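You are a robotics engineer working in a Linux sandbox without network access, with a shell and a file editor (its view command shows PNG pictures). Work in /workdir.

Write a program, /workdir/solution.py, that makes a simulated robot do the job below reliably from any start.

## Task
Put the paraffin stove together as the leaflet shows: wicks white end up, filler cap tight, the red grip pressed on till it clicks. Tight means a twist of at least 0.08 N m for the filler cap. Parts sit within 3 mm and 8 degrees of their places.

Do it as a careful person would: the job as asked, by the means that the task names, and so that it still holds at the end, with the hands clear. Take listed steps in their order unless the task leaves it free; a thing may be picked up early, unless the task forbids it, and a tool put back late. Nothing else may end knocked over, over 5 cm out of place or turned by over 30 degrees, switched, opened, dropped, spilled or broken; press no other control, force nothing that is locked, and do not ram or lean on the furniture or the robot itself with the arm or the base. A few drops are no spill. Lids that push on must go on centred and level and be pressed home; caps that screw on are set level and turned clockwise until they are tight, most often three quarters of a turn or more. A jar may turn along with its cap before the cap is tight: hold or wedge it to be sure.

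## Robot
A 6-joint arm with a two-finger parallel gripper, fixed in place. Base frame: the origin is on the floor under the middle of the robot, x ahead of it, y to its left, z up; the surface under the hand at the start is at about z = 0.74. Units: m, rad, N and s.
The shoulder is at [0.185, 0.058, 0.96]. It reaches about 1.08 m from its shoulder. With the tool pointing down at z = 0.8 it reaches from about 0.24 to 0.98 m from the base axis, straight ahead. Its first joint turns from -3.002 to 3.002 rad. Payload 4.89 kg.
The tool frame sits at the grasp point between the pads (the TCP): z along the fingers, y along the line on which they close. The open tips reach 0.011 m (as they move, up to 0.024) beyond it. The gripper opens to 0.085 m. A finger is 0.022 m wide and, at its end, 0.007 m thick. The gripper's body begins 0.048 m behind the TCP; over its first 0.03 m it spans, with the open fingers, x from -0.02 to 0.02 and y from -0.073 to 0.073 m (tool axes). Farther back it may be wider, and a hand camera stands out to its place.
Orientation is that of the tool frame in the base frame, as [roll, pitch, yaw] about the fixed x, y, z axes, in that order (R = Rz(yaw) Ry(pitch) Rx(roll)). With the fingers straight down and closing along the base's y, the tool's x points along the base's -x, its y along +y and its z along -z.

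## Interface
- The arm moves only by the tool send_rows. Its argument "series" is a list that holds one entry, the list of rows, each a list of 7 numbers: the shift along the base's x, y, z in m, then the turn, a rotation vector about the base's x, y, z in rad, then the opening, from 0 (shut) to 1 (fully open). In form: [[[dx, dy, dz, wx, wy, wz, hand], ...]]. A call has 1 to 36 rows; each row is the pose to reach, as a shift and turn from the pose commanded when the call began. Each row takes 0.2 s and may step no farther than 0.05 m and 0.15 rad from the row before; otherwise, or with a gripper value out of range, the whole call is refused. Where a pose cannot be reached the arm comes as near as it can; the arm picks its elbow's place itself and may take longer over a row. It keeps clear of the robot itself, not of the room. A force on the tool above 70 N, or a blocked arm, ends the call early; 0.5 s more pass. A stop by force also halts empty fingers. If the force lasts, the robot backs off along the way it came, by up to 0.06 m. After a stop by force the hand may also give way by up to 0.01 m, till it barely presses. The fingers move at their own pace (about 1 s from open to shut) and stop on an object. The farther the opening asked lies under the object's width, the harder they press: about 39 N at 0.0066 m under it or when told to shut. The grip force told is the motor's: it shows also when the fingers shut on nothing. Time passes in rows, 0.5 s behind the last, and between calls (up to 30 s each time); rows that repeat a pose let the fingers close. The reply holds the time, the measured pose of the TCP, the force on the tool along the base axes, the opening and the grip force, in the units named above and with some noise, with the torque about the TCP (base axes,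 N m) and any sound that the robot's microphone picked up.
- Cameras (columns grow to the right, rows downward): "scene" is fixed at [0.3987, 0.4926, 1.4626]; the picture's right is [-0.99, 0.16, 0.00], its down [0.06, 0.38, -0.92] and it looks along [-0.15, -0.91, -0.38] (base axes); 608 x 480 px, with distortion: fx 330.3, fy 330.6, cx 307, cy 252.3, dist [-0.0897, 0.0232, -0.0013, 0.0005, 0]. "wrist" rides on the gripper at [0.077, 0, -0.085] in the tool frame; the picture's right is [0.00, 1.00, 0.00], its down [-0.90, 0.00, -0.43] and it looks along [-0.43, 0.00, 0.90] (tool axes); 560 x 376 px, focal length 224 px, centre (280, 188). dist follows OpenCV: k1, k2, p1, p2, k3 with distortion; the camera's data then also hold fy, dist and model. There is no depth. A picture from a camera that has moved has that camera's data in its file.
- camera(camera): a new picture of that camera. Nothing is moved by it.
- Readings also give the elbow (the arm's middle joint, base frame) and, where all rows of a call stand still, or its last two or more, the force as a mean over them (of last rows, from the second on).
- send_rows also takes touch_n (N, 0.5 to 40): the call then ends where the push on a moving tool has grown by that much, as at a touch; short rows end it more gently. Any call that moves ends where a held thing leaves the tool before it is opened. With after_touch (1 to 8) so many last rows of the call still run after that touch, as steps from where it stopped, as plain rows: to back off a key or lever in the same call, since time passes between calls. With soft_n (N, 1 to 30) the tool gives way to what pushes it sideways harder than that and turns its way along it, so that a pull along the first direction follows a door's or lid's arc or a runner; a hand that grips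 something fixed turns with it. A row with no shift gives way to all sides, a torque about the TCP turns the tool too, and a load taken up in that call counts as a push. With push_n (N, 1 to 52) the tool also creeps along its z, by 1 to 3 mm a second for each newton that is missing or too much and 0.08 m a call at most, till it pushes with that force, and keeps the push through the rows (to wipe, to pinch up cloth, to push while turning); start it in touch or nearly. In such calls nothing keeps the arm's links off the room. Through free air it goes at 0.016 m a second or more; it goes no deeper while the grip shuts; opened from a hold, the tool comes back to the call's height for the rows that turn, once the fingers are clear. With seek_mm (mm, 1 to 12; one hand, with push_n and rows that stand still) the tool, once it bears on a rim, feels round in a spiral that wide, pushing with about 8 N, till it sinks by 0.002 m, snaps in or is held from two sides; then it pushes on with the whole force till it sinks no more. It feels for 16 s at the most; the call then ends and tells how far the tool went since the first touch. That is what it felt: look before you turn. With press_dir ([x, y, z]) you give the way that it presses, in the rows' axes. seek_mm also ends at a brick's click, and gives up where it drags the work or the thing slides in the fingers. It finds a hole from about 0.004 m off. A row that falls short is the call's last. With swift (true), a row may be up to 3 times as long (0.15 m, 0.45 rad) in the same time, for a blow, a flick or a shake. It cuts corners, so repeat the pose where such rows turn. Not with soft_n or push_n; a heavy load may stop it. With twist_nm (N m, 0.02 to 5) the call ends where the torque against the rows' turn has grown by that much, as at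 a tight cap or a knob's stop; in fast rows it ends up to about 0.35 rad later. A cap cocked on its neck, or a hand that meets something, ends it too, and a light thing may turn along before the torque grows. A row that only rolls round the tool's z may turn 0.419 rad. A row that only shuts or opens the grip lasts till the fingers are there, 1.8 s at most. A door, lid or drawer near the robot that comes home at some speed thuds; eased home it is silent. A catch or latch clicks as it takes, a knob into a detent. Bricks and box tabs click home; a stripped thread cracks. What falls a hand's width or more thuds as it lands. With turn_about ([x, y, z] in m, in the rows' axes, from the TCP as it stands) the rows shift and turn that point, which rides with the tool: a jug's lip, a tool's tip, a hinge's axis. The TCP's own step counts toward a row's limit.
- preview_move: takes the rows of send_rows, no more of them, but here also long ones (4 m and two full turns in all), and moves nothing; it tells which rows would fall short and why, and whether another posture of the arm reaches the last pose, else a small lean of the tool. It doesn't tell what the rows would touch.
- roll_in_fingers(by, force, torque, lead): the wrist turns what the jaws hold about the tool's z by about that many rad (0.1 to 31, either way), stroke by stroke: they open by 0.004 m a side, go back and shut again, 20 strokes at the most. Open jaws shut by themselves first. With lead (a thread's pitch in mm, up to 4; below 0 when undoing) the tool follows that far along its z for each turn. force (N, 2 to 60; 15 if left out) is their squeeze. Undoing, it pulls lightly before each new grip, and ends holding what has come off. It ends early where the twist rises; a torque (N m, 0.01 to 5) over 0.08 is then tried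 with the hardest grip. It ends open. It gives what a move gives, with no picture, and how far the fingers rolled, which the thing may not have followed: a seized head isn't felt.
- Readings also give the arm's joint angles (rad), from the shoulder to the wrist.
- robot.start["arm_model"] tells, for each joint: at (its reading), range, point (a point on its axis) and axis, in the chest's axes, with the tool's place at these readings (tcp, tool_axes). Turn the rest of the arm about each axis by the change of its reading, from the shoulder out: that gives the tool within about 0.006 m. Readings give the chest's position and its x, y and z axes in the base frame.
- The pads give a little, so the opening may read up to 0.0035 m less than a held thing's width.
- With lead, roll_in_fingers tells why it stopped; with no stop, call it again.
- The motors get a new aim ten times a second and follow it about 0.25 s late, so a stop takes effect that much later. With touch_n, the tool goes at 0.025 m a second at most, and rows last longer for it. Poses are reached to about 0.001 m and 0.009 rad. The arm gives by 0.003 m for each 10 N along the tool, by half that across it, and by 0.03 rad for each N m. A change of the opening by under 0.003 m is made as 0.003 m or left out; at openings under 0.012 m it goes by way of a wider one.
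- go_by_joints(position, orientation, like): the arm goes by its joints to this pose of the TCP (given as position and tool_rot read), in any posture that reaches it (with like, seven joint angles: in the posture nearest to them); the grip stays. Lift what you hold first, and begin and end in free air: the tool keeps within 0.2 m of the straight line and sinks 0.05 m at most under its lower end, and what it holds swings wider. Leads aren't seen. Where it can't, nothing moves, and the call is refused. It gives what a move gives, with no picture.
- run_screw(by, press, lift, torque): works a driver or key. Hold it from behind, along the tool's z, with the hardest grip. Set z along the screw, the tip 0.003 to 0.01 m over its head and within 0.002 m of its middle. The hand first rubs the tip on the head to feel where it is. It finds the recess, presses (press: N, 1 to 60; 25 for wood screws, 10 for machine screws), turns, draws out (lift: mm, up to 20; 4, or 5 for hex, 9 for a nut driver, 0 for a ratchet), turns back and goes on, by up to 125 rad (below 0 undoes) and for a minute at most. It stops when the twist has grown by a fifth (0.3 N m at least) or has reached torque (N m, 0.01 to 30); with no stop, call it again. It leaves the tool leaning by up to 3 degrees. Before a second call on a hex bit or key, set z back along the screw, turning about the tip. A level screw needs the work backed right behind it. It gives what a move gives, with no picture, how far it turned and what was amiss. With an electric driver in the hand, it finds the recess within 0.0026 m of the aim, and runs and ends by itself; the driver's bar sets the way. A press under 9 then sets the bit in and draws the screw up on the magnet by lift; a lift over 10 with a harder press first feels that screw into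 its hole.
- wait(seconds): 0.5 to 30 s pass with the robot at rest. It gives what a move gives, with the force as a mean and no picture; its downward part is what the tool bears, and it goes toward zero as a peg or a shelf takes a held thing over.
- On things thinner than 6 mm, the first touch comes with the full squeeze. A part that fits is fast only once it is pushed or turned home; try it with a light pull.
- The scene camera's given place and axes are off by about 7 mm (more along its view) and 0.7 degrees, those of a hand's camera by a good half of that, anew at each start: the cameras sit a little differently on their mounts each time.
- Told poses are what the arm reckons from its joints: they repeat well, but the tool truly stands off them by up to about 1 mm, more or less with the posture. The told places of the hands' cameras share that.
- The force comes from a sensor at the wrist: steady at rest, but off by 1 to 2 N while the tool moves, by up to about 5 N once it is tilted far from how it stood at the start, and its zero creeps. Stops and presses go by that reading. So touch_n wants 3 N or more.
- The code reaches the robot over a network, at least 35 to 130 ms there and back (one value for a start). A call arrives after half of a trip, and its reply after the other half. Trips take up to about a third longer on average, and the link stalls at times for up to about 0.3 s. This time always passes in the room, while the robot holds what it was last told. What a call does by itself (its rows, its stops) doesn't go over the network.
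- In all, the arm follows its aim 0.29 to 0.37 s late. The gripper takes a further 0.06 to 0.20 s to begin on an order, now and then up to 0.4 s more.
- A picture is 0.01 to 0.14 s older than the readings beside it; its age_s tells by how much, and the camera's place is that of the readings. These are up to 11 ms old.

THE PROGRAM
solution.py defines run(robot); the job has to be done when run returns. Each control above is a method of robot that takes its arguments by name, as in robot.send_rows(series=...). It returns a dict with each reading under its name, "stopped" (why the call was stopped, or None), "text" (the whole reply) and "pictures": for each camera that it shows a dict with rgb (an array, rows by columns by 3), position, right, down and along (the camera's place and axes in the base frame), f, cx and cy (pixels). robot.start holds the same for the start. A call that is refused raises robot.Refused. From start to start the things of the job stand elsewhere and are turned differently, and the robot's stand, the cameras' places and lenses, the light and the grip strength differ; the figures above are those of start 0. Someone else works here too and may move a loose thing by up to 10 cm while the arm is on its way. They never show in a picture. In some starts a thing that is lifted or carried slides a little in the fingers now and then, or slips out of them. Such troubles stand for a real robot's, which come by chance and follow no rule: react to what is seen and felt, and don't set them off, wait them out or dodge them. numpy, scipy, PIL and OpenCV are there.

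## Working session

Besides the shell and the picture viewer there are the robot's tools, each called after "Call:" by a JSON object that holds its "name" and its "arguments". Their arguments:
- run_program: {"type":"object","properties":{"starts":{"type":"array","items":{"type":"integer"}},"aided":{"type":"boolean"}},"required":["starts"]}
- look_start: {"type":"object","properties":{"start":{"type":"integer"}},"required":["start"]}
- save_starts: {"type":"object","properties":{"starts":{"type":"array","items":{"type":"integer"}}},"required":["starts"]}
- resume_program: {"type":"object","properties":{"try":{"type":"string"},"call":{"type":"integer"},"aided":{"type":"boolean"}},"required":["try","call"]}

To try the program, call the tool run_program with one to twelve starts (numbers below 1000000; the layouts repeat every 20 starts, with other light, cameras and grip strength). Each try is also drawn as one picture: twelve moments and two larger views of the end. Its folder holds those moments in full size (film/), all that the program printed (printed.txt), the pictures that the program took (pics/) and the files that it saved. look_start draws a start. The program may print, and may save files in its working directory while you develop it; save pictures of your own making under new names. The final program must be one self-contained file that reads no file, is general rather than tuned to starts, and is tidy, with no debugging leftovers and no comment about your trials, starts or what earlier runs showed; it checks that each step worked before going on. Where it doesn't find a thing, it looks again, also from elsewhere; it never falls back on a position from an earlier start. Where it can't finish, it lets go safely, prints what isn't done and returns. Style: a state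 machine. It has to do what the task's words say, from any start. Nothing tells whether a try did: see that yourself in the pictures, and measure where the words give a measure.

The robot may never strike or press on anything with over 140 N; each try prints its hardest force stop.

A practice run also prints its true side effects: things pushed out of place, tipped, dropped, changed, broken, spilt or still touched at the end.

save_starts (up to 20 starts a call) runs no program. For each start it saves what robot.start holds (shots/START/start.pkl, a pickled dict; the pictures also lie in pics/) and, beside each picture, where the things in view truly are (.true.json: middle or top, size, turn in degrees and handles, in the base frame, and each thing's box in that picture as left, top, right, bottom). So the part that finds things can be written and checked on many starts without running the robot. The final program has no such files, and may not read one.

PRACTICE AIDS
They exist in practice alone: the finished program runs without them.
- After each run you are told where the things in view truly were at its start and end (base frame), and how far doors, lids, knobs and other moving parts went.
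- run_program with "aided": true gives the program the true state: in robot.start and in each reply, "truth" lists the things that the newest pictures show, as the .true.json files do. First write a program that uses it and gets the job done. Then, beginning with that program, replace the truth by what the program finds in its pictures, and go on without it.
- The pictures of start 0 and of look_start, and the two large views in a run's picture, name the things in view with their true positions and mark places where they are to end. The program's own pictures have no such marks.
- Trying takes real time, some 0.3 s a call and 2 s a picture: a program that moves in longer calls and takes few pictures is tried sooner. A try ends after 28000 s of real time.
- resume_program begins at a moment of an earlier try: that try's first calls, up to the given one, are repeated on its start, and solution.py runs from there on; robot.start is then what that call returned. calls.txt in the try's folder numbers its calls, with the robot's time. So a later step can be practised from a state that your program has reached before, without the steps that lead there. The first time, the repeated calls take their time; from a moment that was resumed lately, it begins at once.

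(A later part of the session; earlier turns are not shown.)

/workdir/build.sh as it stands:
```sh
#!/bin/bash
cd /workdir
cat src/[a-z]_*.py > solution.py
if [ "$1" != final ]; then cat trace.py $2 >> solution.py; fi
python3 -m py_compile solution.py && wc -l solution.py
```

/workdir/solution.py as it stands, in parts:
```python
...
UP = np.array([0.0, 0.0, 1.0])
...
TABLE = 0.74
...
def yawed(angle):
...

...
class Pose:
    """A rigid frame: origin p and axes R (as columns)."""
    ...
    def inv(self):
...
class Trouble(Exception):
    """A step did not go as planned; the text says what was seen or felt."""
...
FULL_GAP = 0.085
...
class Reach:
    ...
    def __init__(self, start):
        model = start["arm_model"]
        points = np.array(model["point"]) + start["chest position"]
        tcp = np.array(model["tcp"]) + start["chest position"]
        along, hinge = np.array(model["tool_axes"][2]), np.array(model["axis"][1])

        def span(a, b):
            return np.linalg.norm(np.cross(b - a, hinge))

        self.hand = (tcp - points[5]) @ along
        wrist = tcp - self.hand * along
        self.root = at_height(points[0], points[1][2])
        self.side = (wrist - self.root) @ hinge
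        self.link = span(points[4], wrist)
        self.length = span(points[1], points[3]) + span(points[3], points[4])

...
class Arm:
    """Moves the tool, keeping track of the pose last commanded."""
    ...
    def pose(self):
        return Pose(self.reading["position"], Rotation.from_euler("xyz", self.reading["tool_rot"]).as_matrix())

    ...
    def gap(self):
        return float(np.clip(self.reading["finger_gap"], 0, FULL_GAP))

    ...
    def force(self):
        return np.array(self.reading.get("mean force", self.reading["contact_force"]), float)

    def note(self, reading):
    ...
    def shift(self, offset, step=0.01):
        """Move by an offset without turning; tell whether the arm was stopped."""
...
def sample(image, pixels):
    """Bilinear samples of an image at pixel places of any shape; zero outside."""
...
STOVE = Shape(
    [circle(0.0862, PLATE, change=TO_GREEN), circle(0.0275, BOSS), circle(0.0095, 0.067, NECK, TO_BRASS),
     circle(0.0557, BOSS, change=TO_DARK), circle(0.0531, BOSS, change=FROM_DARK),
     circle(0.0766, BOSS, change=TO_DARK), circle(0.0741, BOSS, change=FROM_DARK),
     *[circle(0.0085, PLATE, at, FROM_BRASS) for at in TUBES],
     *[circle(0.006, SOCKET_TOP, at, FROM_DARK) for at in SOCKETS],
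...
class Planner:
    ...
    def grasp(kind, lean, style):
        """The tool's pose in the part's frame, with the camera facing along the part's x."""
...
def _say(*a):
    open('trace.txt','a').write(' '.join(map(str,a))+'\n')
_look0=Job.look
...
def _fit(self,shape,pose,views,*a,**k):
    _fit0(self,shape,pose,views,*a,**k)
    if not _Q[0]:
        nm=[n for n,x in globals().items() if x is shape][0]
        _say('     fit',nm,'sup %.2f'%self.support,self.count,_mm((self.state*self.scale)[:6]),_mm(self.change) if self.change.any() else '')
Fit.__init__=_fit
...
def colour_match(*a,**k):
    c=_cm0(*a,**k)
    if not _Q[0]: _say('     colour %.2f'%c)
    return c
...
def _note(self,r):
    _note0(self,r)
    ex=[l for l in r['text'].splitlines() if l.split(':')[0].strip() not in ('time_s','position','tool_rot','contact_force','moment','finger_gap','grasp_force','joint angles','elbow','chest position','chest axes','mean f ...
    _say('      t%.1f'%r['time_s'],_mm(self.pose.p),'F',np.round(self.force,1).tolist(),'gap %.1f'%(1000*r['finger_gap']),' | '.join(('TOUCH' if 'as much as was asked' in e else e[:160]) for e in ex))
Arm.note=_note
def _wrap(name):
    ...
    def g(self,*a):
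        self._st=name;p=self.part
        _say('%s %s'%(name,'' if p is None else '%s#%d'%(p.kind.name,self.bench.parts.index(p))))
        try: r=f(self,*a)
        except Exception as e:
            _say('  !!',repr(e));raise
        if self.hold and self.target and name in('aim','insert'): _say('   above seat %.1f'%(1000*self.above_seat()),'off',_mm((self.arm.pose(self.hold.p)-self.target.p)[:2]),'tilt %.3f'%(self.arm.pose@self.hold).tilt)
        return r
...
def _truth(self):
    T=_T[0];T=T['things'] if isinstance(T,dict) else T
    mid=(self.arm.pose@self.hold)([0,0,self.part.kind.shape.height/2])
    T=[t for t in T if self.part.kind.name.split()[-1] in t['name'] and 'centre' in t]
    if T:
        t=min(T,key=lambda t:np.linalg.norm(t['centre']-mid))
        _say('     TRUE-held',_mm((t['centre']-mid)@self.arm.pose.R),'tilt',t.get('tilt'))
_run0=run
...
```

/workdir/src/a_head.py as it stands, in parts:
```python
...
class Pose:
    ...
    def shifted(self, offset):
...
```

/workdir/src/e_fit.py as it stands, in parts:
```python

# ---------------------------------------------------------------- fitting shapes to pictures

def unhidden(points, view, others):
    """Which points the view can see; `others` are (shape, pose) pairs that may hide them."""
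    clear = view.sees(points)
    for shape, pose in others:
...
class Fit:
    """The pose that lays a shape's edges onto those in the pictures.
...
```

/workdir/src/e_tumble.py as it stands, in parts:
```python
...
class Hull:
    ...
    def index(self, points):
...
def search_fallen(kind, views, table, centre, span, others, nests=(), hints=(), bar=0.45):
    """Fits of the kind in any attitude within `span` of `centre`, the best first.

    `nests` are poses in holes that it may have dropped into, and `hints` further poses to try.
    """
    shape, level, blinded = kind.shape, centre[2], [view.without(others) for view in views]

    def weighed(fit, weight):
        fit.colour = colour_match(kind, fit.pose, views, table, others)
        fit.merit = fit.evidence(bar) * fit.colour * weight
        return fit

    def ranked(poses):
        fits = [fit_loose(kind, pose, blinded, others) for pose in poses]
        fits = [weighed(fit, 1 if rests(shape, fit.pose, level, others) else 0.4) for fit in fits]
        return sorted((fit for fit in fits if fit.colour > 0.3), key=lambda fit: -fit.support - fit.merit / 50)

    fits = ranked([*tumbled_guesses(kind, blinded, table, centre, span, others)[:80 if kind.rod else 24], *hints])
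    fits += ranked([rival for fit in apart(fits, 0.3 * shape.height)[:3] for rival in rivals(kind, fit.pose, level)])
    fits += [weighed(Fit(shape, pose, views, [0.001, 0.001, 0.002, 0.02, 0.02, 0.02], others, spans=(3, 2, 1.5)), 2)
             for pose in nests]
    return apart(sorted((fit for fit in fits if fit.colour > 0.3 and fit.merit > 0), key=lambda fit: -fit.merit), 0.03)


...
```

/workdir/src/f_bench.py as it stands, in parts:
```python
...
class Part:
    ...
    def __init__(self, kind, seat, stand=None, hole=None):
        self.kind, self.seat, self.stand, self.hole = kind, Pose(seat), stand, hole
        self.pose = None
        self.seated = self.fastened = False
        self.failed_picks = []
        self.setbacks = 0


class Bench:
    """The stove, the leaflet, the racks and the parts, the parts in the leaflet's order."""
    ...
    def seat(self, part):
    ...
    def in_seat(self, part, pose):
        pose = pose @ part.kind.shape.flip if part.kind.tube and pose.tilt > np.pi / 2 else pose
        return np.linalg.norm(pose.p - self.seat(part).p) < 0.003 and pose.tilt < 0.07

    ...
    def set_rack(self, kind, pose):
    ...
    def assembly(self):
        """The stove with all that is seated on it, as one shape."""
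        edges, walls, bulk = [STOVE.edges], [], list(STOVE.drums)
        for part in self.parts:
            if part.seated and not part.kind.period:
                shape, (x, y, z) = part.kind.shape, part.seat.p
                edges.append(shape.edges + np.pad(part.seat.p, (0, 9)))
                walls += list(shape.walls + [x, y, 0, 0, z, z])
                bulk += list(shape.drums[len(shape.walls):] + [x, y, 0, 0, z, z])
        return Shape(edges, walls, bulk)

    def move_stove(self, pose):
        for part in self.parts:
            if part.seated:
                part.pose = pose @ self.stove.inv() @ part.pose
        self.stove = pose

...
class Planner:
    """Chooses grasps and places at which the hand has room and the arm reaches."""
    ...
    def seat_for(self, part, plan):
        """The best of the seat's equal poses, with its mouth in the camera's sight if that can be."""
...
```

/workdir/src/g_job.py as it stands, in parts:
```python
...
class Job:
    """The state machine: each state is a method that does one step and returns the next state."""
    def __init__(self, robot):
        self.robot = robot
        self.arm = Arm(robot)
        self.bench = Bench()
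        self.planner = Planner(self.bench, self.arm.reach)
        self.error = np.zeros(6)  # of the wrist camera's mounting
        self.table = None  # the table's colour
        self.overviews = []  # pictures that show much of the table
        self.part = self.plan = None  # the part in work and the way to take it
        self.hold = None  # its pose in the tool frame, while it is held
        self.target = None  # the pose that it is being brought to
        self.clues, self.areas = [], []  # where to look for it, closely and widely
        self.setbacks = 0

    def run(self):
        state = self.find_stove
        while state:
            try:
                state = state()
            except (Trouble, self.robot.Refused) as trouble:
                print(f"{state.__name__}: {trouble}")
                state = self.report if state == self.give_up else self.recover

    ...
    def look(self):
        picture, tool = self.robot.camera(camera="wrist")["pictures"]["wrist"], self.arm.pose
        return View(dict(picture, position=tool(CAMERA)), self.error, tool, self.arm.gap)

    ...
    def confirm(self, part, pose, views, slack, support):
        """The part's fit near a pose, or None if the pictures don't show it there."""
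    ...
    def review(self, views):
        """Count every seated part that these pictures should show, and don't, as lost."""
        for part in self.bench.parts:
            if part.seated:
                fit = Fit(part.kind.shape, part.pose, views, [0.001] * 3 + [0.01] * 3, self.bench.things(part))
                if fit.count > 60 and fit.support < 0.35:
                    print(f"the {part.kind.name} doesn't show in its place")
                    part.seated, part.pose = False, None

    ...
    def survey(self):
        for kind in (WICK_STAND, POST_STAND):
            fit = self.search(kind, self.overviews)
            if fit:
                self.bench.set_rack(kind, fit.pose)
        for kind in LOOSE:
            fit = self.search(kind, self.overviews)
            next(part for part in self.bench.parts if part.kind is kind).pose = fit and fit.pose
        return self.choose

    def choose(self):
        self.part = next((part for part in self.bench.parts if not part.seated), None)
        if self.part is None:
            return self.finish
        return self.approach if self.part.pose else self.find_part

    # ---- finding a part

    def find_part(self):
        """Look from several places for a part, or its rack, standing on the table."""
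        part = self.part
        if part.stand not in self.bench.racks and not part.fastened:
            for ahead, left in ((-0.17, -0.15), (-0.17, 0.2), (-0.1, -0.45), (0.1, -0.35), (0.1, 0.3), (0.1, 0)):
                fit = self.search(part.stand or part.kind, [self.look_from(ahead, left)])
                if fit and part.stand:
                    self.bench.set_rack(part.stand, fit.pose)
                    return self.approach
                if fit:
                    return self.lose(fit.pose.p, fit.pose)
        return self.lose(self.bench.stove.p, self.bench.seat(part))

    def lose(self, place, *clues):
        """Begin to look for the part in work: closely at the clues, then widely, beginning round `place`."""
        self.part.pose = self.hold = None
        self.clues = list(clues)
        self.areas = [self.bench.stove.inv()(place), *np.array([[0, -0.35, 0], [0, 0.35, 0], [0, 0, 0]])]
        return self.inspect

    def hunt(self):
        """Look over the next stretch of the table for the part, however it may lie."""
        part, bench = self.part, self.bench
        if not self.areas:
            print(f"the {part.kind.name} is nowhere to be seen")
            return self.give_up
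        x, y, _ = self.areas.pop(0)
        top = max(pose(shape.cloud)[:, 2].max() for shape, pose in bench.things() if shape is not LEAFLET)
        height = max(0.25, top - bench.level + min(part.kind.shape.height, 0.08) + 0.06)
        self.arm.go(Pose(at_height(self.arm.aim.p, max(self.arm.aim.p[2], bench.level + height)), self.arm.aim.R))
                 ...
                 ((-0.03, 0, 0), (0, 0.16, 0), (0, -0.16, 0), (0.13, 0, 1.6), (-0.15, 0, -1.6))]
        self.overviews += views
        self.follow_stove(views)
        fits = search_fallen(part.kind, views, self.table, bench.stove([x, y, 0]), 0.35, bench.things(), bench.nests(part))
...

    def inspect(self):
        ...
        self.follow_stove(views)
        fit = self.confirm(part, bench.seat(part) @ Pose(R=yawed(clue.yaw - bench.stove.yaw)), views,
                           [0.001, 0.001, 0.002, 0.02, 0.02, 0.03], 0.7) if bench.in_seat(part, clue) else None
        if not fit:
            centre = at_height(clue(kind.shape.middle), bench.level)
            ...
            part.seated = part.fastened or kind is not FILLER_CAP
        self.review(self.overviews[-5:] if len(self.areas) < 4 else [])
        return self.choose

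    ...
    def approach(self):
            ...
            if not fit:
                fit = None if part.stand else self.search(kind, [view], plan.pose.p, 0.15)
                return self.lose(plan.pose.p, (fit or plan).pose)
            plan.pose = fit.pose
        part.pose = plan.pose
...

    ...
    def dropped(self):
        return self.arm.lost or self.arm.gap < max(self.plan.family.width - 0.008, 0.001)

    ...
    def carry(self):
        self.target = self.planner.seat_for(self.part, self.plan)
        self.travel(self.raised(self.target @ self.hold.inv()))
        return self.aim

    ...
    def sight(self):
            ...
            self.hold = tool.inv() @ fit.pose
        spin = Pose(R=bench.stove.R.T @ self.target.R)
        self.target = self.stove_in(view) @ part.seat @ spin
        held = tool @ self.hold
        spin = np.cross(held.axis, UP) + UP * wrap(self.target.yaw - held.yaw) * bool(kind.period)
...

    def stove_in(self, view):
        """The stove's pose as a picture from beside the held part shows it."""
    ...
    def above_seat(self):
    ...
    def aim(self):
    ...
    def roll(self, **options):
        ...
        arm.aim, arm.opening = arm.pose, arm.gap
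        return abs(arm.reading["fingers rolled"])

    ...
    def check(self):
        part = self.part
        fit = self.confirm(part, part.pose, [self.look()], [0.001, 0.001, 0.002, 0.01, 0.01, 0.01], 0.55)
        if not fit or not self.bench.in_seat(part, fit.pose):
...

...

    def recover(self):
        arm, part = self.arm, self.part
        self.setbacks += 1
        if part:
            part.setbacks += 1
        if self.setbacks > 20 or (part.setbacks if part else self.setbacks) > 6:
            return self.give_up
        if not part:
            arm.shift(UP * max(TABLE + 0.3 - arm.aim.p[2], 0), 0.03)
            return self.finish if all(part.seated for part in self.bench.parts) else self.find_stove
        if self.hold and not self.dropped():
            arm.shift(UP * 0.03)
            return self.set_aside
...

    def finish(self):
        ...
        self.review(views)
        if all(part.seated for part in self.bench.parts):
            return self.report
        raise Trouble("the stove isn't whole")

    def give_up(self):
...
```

```bash
cd /workdir; python3 - <<'E'
s=open('/workdir/src/g_job.py').read()
def rep(a,b,n=1):
    global s
    assert s.count(a)>=1,a
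    s=s.replace(a,b)
rep('''        self.target = None  # the pose that it is being brought to
        self.clues, self.areas = [], []  # where to look for it, closely and widely
        self.setbacks = 0
''','''        self.spin = self.target = None  # how it is to be turned in its seat, and the pose that it is brought to
        self.clues, self.areas = [], []  # where to look for it, closely and widely
        self.hunt_views = []
        self.restart, self.setbacks = self.find_stove, 0
''')
rep("except (Trouble, self.robot.Refused) as trouble:","except Exception as trouble:")
rep('''fit and fit.pose
        return self.choose
''','''fit and fit.pose
        self.restart = self.choose
        return self.choose
''')
rep('''            return self.finish
        return self.approach if''','''            return self.finish
        self.part.turns += 1
        if self.part.turns > 9:
            return self.give_up
        return self.approach if''')
rep('''                if fit and part.stand:
                    self.bench.set_rack(part.stand, fit.pose)
                    return self.approach
                if fit:
                    return self.lose(fit.pose.p, fit.pose)
''','''                if fit and part.stand:
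                    self.bench.set_rack(part.stand, fit.pose)
                elif fit:
                    part.pose = fit.pose
                if fit:
                    return self.choose
''')
rep("        self.clues = list(clues)\n","        self.clues, self.hunt_views = list(clues), []\n")
rep("        self.overviews += views\n","        self.hunt_views, self.overviews = views, self.overviews + views\n")
rep("self.review(self.overviews[-5:] if len(self.areas) < 4 else [])","self.review(self.hunt_views + views)")
rep('''        fit = self.confirm(part, bench.seat(part) @ Pose(R=yawed(clue.yaw - bench.stove.yaw)), views,
                           [0.001, 0.001, 0.002, 0.02, 0.02, 0.03], 0.7) if bench.in_seat(part, clue) else None
''','''        fit = bench.in_seat(part, clue) and self.confirm(part, bench.seat(part), views, SEATED, 0.7)
''')
rep("[self.look()], [0.001, 0.001, 0.002, 0.01, 0.01, 0.01], 0.55)","[self.look()], SEATED, 0.55)")
rep("[0.001] * 3 + [0.01] * 3","SEATED")
rep('''                fit = None if part.stand else self.search(kind, [view], plan.pose.p, 0.15)
                return self.lose(plan.pose.p, (fit or plan).pose)
''','''                print(f"the {kind.name} is not where it was")
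                fit = None if part.stand else self.search(kind, [view], plan.pose.p, 0.15)
                if not fit:
                    return self.lose(plan.pose.p, plan.pose)
                part.pose = fit.pose
                return self.choose
''')
rep("return self.arm.lost or self.arm.gap <","return self.arm.lost or self.arm.opening > 0 or self.arm.gap <")
rep('''        self.target = self.planner.seat_for(self.part, self.plan)
''','''        self.target = self.planner.seat_for(self.part, self.plan)
        self.spin = self.bench.seat(self.part).inv() @ self.target
''')
rep('''        spin = Pose(R=bench.stove.R.T @ self.target.R)
        self.target = self.stove_in(view) @ part.seat @ spin
''','''        self.target = self.stove_in(view) @ part.seat @ self.spin
''')
rep('''        return abs(arm.reading["fingers rolled"])''','''        return abs(float(arm.reading["text"].split("fingers rolled:")[1].split()[0]))''')
a=s.index('    def recover');b=s.index('        if self.hold and not self.dropped():\n            arm.shift')
s=s[:a]+'''    def recover(self):
        """After a step that failed: get the hand clear, and go back to a state that can go on from here."""
        arm, part = self.arm, self.part
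        self.setbacks += 1
        if self.setbacks > (20 if part else 4):
            return self.give_up
        if not part:
            arm.shift(UP * max(TABLE + 0.3 - arm.aim.p[2], 0), 0.03)
            return self.restart
'''+s[b:]
rep('''        if all(part.seated for part in self.bench.parts):
            return self.report
        raise Trouble("the stove isn't whole")
''','''        return self.report if all(part.seated for part in self.bench.parts) else self.choose
''')
rep("if self.setbacks > (20 if part else 4):","if self.setbacks > 20:")
open('/workdir/src/g_job.py','w').write(s)
s=open('/workdir/src/f_bench.py').read()
rep("        self.setbacks = 0\n","        self.turns = 0\n")
rep("self.seat(part).p) < 0.003 and pose.tilt < 0.07","self.seat(part).p) < (0.008 if part.fastened else 0.003) and pose.tilt < 0.12")
rep("if part.seated and not part.kind.period:","if part.seated and part.pose and not part.kind.period:")
rep("            if part.seated:\n                part.pose = pose @","            if part.seated and part.pose:\n                part.pose = pose @")
open('/workdir/src/f_bench.py','w').write(s)
s=open('/workdir/src/e_fit.py').read()
rep('''# ---------------------------------------------------------------- fitting shapes to pictures
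''','''# ---------------------------------------------------------------- fitting shapes to pictures

SEATED = [0.001, 0.001, 0.002, 0.01, 0.01, 0.01]  # how far a part in a seat or a hole may be off

''')
open('/workdir/src/e_fit.py','w').write(s)
s=open('/workdir/src/e_tumble.py').read()
rep('''    fits += [weighed(Fit(shape, pose, views, [0.001, 0.001, 0.002, 0.02, 0.02, 0.02], others, spans=(3, 2, 1.5)), 2)
             for pose in nests]
''','''    fits += [weighed(Fit(shape, pose, views, SEATED, others, spans=(3, 2, 1.5)), 2) for pose in nests]
''')
open('/workdir/src/e_tumble.py','w').write(s)
E
cat > trace.py <<'E'


# ---- development trace
import pickle as _pk, traceback as _tb
_LOG=[];_N=[0]
def _pp(p): return None if p is None else (p.p.copy(),p.R.copy())
def _mm(v): return '['+' '.join('%.1f'%(1000*x) for x in v)+']'
def _say(*a):
    open('trace.txt','a').write(' '.join(map(str,a))+'\n')
_look0=Job.look
def _look(self):
    v=_look0(self);v.n=_N[0];_N[0]+=1
    b=self.bench
    _LOG.append(dict(n=v.n,state=self._st,tool=_pp(v.tool),gap=v.gap,error=self.error.copy(),table=self.table,hold=_pp(self.hold),part=b.parts.index(self.part) if self.part else None,
        stove=_pp(b.stove),leaflet=_pp(b.leaflet),racks={k.name:_pp(p) for k,p in b.racks.items()},poses=[_pp(p.pose) for p in b.parts],seated=[p.seated for p in b.parts],t=self.arm.reading['time_s'],
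        picture={k:x for k,x in v.picture.items() if k!='rgb'}))
    _LOG[-1]['truth']=_T[0]
    if _T[0] and self.hold: _say('     TRUE-held',_truth(self.part.kind,self.arm.pose@self.hold))
    _pk.dump(_LOG,open('log.pkl','wb'))
    _say('   pic',v.n);return v
Job.look=_look
_fit0=Fit.__init__;_Q=[0]
def _fit(self,shape,pose,views,*a,**k):
    _fit0(self,shape,pose,views,*a,**k)
    if not _Q[0]:
        nm=([n for n,x in globals().items() if x is shape]+['ASSEMBLY'])[0]
        _say('     fit',nm,'sup %.2f'%self.support,self.count,_mm((self.state*self.scale)[:6]),_mm(self.change) if self.change.any() else '')
Fit.__init__=_fit
def _quiet(f,tell):
    def g(*a,**k):
        _Q[0]+=1
        try: r=f(*a,**k)
        finally: _Q[0]-=1
        if not _Q[0]: tell(r,*a)
        return r
    return g
search=_quiet(search,lambda f,kind,*a:_say('     search',kind.name,f and ('sup %.2f'%f.support,_mm(f.pose.p),'%.0f'%np.degrees(f.pose.yaw))))
search_fallen=_quiet(search_fallen,lambda F,kind,*a:_say('     FALLEN',' ; '.join('s%.2f m%.0f c%.2f t%.0f %s %s'%(f.support,f.merit,f.colour,np.degrees(f.pose.tilt),_mm(f.pose(kind.shape.middle)),_truth(kind,f.pose,5)) for f in F[:3])))
fit_held=_quiet(fit_held,lambda f,kind,pose,view,*a:_say('     held sup %.2f'%f.support,f.count,'moved',_mm((f.pose.p-pose.p)@view.tool.R),'tilt %.3f'%f.pose.tilt,_truth(kind,f.pose)))
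fit_camera=_quiet(fit_camera,lambda r,*a:_say('     camera sup %.2f'%r[0].support,_mm(r[1])))
colour_match=_quiet(colour_match,lambda c,*a:_say('     colour %.2f'%c))
Job.review=_quiet(Job.review,lambda *a:0)
Planner.place_for=_quiet(Planner.place_for,lambda q,s,part,plan,*a:_say('     PLACE',_mm(q.p),'tilt %.0f slant %.0f'%(np.degrees(q.tilt),180-np.degrees((q@plan.grasp).tilt))))
Planner.picking=_quiet(Planner.picking,lambda p,*a:_say('     PLAN',p and 'cost %.1f %s %s slant %.0f lean %.0f tcp %s'%(p.cost,'usual' if p.family.usual else 'rescue','direct' if p.direct else 'aside',180-np.degrees((p.pose@p.grasp).tilt),180-np.degrees(p.grasp.tilt),_mm(p.grasp.p))))
_ms0=Bench.move_stove
def _ms(self,pose): _say('     STOVE MOVED',_mm(pose.p-self.stove.p),'%.3f'%(pose.yaw-self.stove.yaw));_ms0(self,pose)
Bench.move_stove=_ms
_note0=Arm.note
def _note(self,r):
    _note0(self,r)
    ex=[l for l in r['text'].splitlines() if l.split(':')[0].strip() not in ('time_s','position','tool_rot','contact_force','moment','finger_gap','grasp_force','joint angles','elbow','chest position','chest axes','mean force') and not l.startswith('joints allow')]
    _say('      t%.1f'%r['time_s'],_mm(self.pose.p),'F',np.round(self.force,1).tolist(),'gap %.1f'%(1000*r['finger_gap']),' | '.join(('TOUCH' if 'as much as was asked' in e else e[:160]) for e in ex))
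Arm.note=_note
def _wrap(name):
    f=getattr(Job,name)
    def g(self,*a):
        self._st=name;p=self.part
        _say('%s %s'%(name,'' if p is None else '%s#%d'%(p.kind.name,self.bench.parts.index(p))))
        try: r=f(self,*a)
        except Exception as e:
            _say('  !!',repr(e) if isinstance(e,Trouble) else _tb.format_exc());raise
        if self.hold and self.target and name in('aim','insert'): _say('   above seat %.1f'%(1000*self.above_seat()),'off',_mm((self.arm.pose(self.hold.p)-self.target.p)[:2]),'tilt %.3f'%(self.arm.pose@self.hold).tilt)
        return r
    g.__name__=name;setattr(Job,name,g)
for _n in ('find_stove calibrate survey find_part hunt inspect approach take lift carry set_aside aim insert tighten release press check recover finish give_up report nudge clear_way').split():
    if hasattr(Job,_n): _wrap(_n)

_T=[None]
class _Proxy:
    def __init__(s,r): s._r=r
    def __getattr__(s,k): return getattr(s._r,k)
    def camera(s,**k):
        r=s._r.camera(**k);_T[0]=r.get('truth');return r
def _truth(kind,pose,back=1):
    T=[t for e in _LOG[-back:] if e['truth'] for t in (e['truth']['things'] if isinstance(e['truth'],dict) else e['truth'])]
    w=kind.name.split();mid=pose(kind.shape.middle)
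    T=[t for t in T if w[-1] in t['name'] and 'centre' in t and (w[-1]!='sleeve' or w[0] in t['name'])]
    if not T: return ''
    t=min(T,key=lambda t:np.linalg.norm(t['centre']-mid))
    return '(true %s t%s)'%(_mm(t['centre']-mid),t.get('tilt'))
_run0=run
def run(robot): _run0(_Proxy(robot))
E
cat > y3.py <<'E'

import random as _rn
_choose0=Job.choose
def _choose(self):
    if not hasattr(self,'_rng'):
        self._rng=r=_rn.Random(int(abs(self.arm.reading['time_s'])*1000+self.bench.stove.p[0]*1e6))
        self._drop=set(r.sample(range(2,10),2))|{r.choice([0,1,1]),r.choice([14,15,16])}|set(r.sample([10,11,12,13,17],2))
        self._when=None;_say('DROPS',sorted(self._drop))
        arm=self.arm;send0=arm.send
        def send(poses,**k):
            if self._when is None or not self.hold or self._st not in('lift','carry'): return send0(poses,**k)
            n=int((self._when-arm.reading['time_s'])/0.2)
            if n>=len(poses):
                if self._st=='lift': return send0(poses,**k)
                n=len(poses)-1
            n=max(n,0)
            if n>20: send0(poses[:n-10]);poses=poses[n-10:];n=10
            poses=poses[:n+4];w=self.plan.family.width+.012;self._when=None
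            rows=[[*map(float,q.p-arm.aim.p),*map(float,Rotation.from_matrix(q.R@arm.aim.R.T).as_rotvec()),0 if j<n else min(w/FULL_GAP,1)] for j,q in enumerate(poses)]
            arm.note(self.robot.send_rows(series=[rows]));arm.aim=arm.pose
            send0([arm.aim.shifted(UP*.02)]);arm.lost=True;arm.reading['stopped']='INDUCED DROP';return True
        arm.send=send
    return _choose0(self)
_choose.__name__='choose';Job.choose=_choose
_lift0=Job.lift
def _lift(self):
    i=self.bench.parts.index(self.part)
    if i in self._drop: self._drop.discard(i);self._when=self.arm.reading['time_s']+self._rng.uniform(1.0,5.5)
    return _lift0(self)
_lift.__name__='lift';Job.lift=_lift
_gu0=Job.give_up
def _gu(self):
    _gu0(self)
    if not self.part: return self.report
    self.part.seated=True;self.part.pose=None;self.setbacks=0;_say('SKIPPED')
    return self.choose
_gu.__name__='give_up';Job.give_up=_gu
E
sed -i 's/            if part.seated:\n                fit = Fit/XX/' src/g_job.py; python3 - <<'E'
s=open('/workdir/src/g_job.py').read()
s=s.replace("            if part.seated:\n                fit = Fit","            if part.seated and part.pose:\n                fit = Fit")
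open('/workdir/src/g_job.py','w').write(s)
E
./build.sh dev y3.py; python3 -m pyflakes solution.py 2>/dev/null | head
```

```text
2011 solution.py
```

```bash
cd /workdir && ls && wc -l src/*.py && cat build.sh && cat y3.py && cat trace.py
```

```text
__pycache__
ba0.py
build.sh
dev.py
drops.py
fix.pkl
found.pkl
geo.py
leaf.pkl
m1.py
m2.py
m3.py
m4.py
m5.py
meas.py
mont.py
pics
pk.py
runs
shots
solution.py
src
src_old
start0
t1.py
t10.py
t11.py
t12.py
t13.py
t14.py
t15.py
t16.py
t17.py
t18.py
t19.py
t2.py
t20.py
t21.py
t22.py
t23.py
t24.py
t25.py
t26.py
t27.py
t28.py
t29.py
t29b.py
t3.py
t30.py
t31.py
t32.py
t4.py
t5.py
t6.py
t7.py
t8.py
t9.py
trace.py
true.pkl
true2.pkl
v
x1.py
x2.py
x3.py
x4.py
x5.py
xh.py
xlib.py
y1.py
y2.py
y3.py
  100 src/a_head.py
  184 src/b_arm.py
  161 src/c_view.py
  243 src/d_shapes.py
  218 src/e_fit.py
  197 src/e_tumble.py
  289 src/f_bench.py
  500 src/g_job.py
 1892 total
#!/bin/bash
cd /workdir
cat src/[a-z]_*.py > solution.py
if [ "$1" != final ]; then cat trace.py $2 >> solution.py; fi
python3 -m py_compile solution.py && wc -l solution.py

import random as _rn
_choose0=Job.choose
def _choose(self):
    if not hasattr(self,'_rng'):
        self._rng=r=_rn.Random(int(abs(self.arm.reading['time_s'])*1000+self.bench.stove.p[0]*1e6))
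        self._drop=set(r.sample(range(2,10),2))|{r.choice([0,1,1]),r.choice([14,15,16])}|set(r.sample([10,11,12,13,17],2))
        self._when=None;_say('DROPS',sorted(self._drop))
        arm=self.arm;send0=arm.send
        def send(poses,**k):
            if self._when is None or not self.hold or self._st not in('lift','carry'): return send0(poses,**k)
            n=int((self._when-arm.reading['time_s'])/0.2)
            if n>=len(poses):
                if self._st=='lift': return send0(poses,**k)
                n=len(poses)-1
            n=max(n,0)
            if n>20: send0(poses[:n-10]);poses=poses[n-10:];n=10
            poses=poses[:n+4];w=self.plan.family.width+.012;self._when=None
            rows=[[*map(float,q.p-arm.aim.p),*map(float,Rotation.from_matrix(q.R@arm.aim.R.T).as_rotvec()),0 if j<n else min(w/FULL_GAP,1)] for j,q in enumerate(poses)]
            arm.note(self.robot.send_rows(series=[rows]));arm.aim=arm.pose
            send0([arm.aim.shifted(UP*.02)]);arm.lost=True;arm.reading['stopped']='INDUCED DROP';return True
        arm.send=send
    return _choose0(self)
_choose.__name__='choose';Job.choose=_choose
_lift0=Job.lift
def _lift(self):
    i=self.bench.parts.index(self.part)
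    if i in self._drop: self._drop.discard(i);self._when=self.arm.reading['time_s']+self._rng.uniform(1.0,5.5)
    return _lift0(self)
_lift.__name__='lift';Job.lift=_lift
_gu0=Job.give_up
def _gu(self):
    _gu0(self)
    if not self.part: return self.report
    self.part.seated=True;self.part.pose=None;self.setbacks=0;_say('SKIPPED')
    return self.choose
_gu.__name__='give_up';Job.give_up=_gu


# ---- development trace
import pickle as _pk, traceback as _tb
_LOG=[];_N=[0]
def _pp(p): return None if p is None else (p.p.copy(),p.R.copy())
def _mm(v): return '['+' '.join('%.1f'%(1000*x) for x in v)+']'
def _say(*a):
    open('trace.txt','a').write(' '.join(map(str,a))+'\n')
_look0=Job.look
def _look(self):
    v=_look0(self);v.n=_N[0];_N[0]+=1
    b=self.bench
    _LOG.append(dict(n=v.n,state=self._st,tool=_pp(v.tool),gap=v.gap,error=self.error.copy(),table=self.table,hold=_pp(self.hold),part=b.parts.index(self.part) if self.part else None,
        stove=_pp(b.stove),leaflet=_pp(b.leaflet),racks={k.name:_pp(p) for k,p in b.racks.items()},poses=[_pp(p.pose) for p in b.parts],seated=[p.seated for p in b.parts],t=self.arm.reading['time_s'],
        picture={k:x for k,x in v.picture.items() if k!='rgb'}))
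    _LOG[-1]['truth']=_T[0]
    if _T[0] and self.hold: _say('     TRUE-held',_truth(self.part.kind,self.arm.pose@self.hold))
    _pk.dump(_LOG,open('log.pkl','wb'))
    _say('   pic',v.n);return v
Job.look=_look
_fit0=Fit.__init__;_Q=[0]
def _fit(self,shape,pose,views,*a,**k):
    _fit0(self,shape,pose,views,*a,**k)
    if not _Q[0]:
        nm=([n for n,x in globals().items() if x is shape]+['ASSEMBLY'])[0]
        _say('     fit',nm,'sup %.2f'%self.support,self.count,_mm((self.state*self.scale)[:6]),_mm(self.change) if self.change.any() else '')
Fit.__init__=_fit
def _quiet(f,tell):
    def g(*a,**k):
        _Q[0]+=1
        try: r=f(*a,**k)
        finally: _Q[0]-=1
        if not _Q[0]: tell(r,*a)
        return r
    return g
search=_quiet(search,lambda f,kind,*a:_say('     search',kind.name,f and ('sup %.2f'%f.support,_mm(f.pose.p),'%.0f'%np.degrees(f.pose.yaw))))
search_fallen=_quiet(search_fallen,lambda F,kind,*a:_say('     FALLEN',' ; '.join('s%.2f m%.0f c%.2f t%.0f %s %s'%(f.support,f.merit,f.colour,np.degrees(f.pose.tilt),_mm(f.pose(kind.shape.middle)),_truth(kind,f.pose,5)) for f in F[:3])))
fit_held=_quiet(fit_held,lambda f,kind,pose,view,*a:_say('     held sup %.2f'%f.support,f.count,'moved',_mm((f.pose.p-pose.p)@view.tool.R),'tilt %.3f'%f.pose.tilt,_truth(kind,f.pose)))
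fit_camera=_quiet(fit_camera,lambda r,*a:_say('     camera sup %.2f'%r[0].support,_mm(r[1])))
colour_match=_quiet(colour_match,lambda c,*a:_say('     colour %.2f'%c))
Job.review=_quiet(Job.review,lambda *a:0)
Planner.place_for=_quiet(Planner.place_for,lambda q,s,part,plan,*a:_say('     PLACE',_mm(q.p),'tilt %.0f slant %.0f'%(np.degrees(q.tilt),180-np.degrees((q@plan.grasp).tilt))))
Planner.picking=_quiet(Planner.picking,lambda p,*a:_say('     PLAN',p and 'cost %.1f %s %s slant %.0f lean %.0f tcp %s'%(p.cost,'usual' if p.family.usual else 'rescue','direct' if p.direct else 'aside',180-np.degrees((p.pose@p.grasp).tilt),180-np.degrees(p.grasp.tilt),_mm(p.grasp.p))))
_ms0=Bench.move_stove
def _ms(self,pose): _say('     STOVE MOVED',_mm(pose.p-self.stove.p),'%.3f'%(pose.yaw-self.stove.yaw));_ms0(self,pose)
Bench.move_stove=_ms
_note0=Arm.note
def _note(self,r):
    _note0(self,r)
    ex=[l for l in r['text'].splitlines() if l.split(':')[0].strip() not in ('time_s','position','tool_rot','contact_force','moment','finger_gap','grasp_force','joint angles','elbow','chest position','chest axes','mean force') and not l.startswith('joints allow')]
    _say('      t%.1f'%r['time_s'],_mm(self.pose.p),'F',np.round(self.force,1).tolist(),'gap %.1f'%(1000*r['finger_gap']),' | '.join(('TOUCH' if 'as much as was asked' in e else e[:160]) for e in ex))
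Arm.note=_note
def _wrap(name):
    f=getattr(Job,name)
    def g(self,*a):
        self._st=name;p=self.part
        _say('%s %s'%(name,'' if p is None else '%s#%d'%(p.kind.name,self.bench.parts.index(p))))
        try: r=f(self,*a)
        except Exception as e:
            _say('  !!',repr(e) if isinstance(e,Trouble) else _tb.format_exc());raise
        if self.hold and self.target and name in('aim','insert'): _say('   above seat %.1f'%(1000*self.above_seat()),'off',_mm((self.arm.pose(self.hold.p)-self.target.p)[:2]),'tilt %.3f'%(self.arm.pose@self.hold).tilt)
        return r
    g.__name__=name;setattr(Job,name,g)
for _n in ('find_stove calibrate survey find_part hunt inspect approach take lift carry set_aside aim insert tighten release press check recover finish give_up report nudge clear_way').split():
    if hasattr(Job,_n): _wrap(_n)

_T=[None]
class _Proxy:
    def __init__(s,r): s._r=r
    def __getattr__(s,k): return getattr(s._r,k)
    def camera(s,**k):
        r=s._r.camera(**k);_T[0]=r.get('truth');return r
def _truth(kind,pose,back=1):
    T=[t for e in _LOG[-back:] if e['truth'] for t in (e['truth']['things'] if isinstance(e['truth'],dict) else e['truth'])]
    w=kind.name.split();mid=pose(kind.shape.middle)
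    T=[t for t in T if w[-1] in t['name'] and 'centre' in t and (w[-1]!='sleeve' or w[0] in t['name'])]
    if not T: return ''
    t=min(T,key=lambda t:np.linalg.norm(t['centre']-mid))
    return '(true %s t%s)'%(_mm(t['centre']-mid),t.get('tilt'))
_run0=run
def run(robot): _run0(_Proxy(robot))
```

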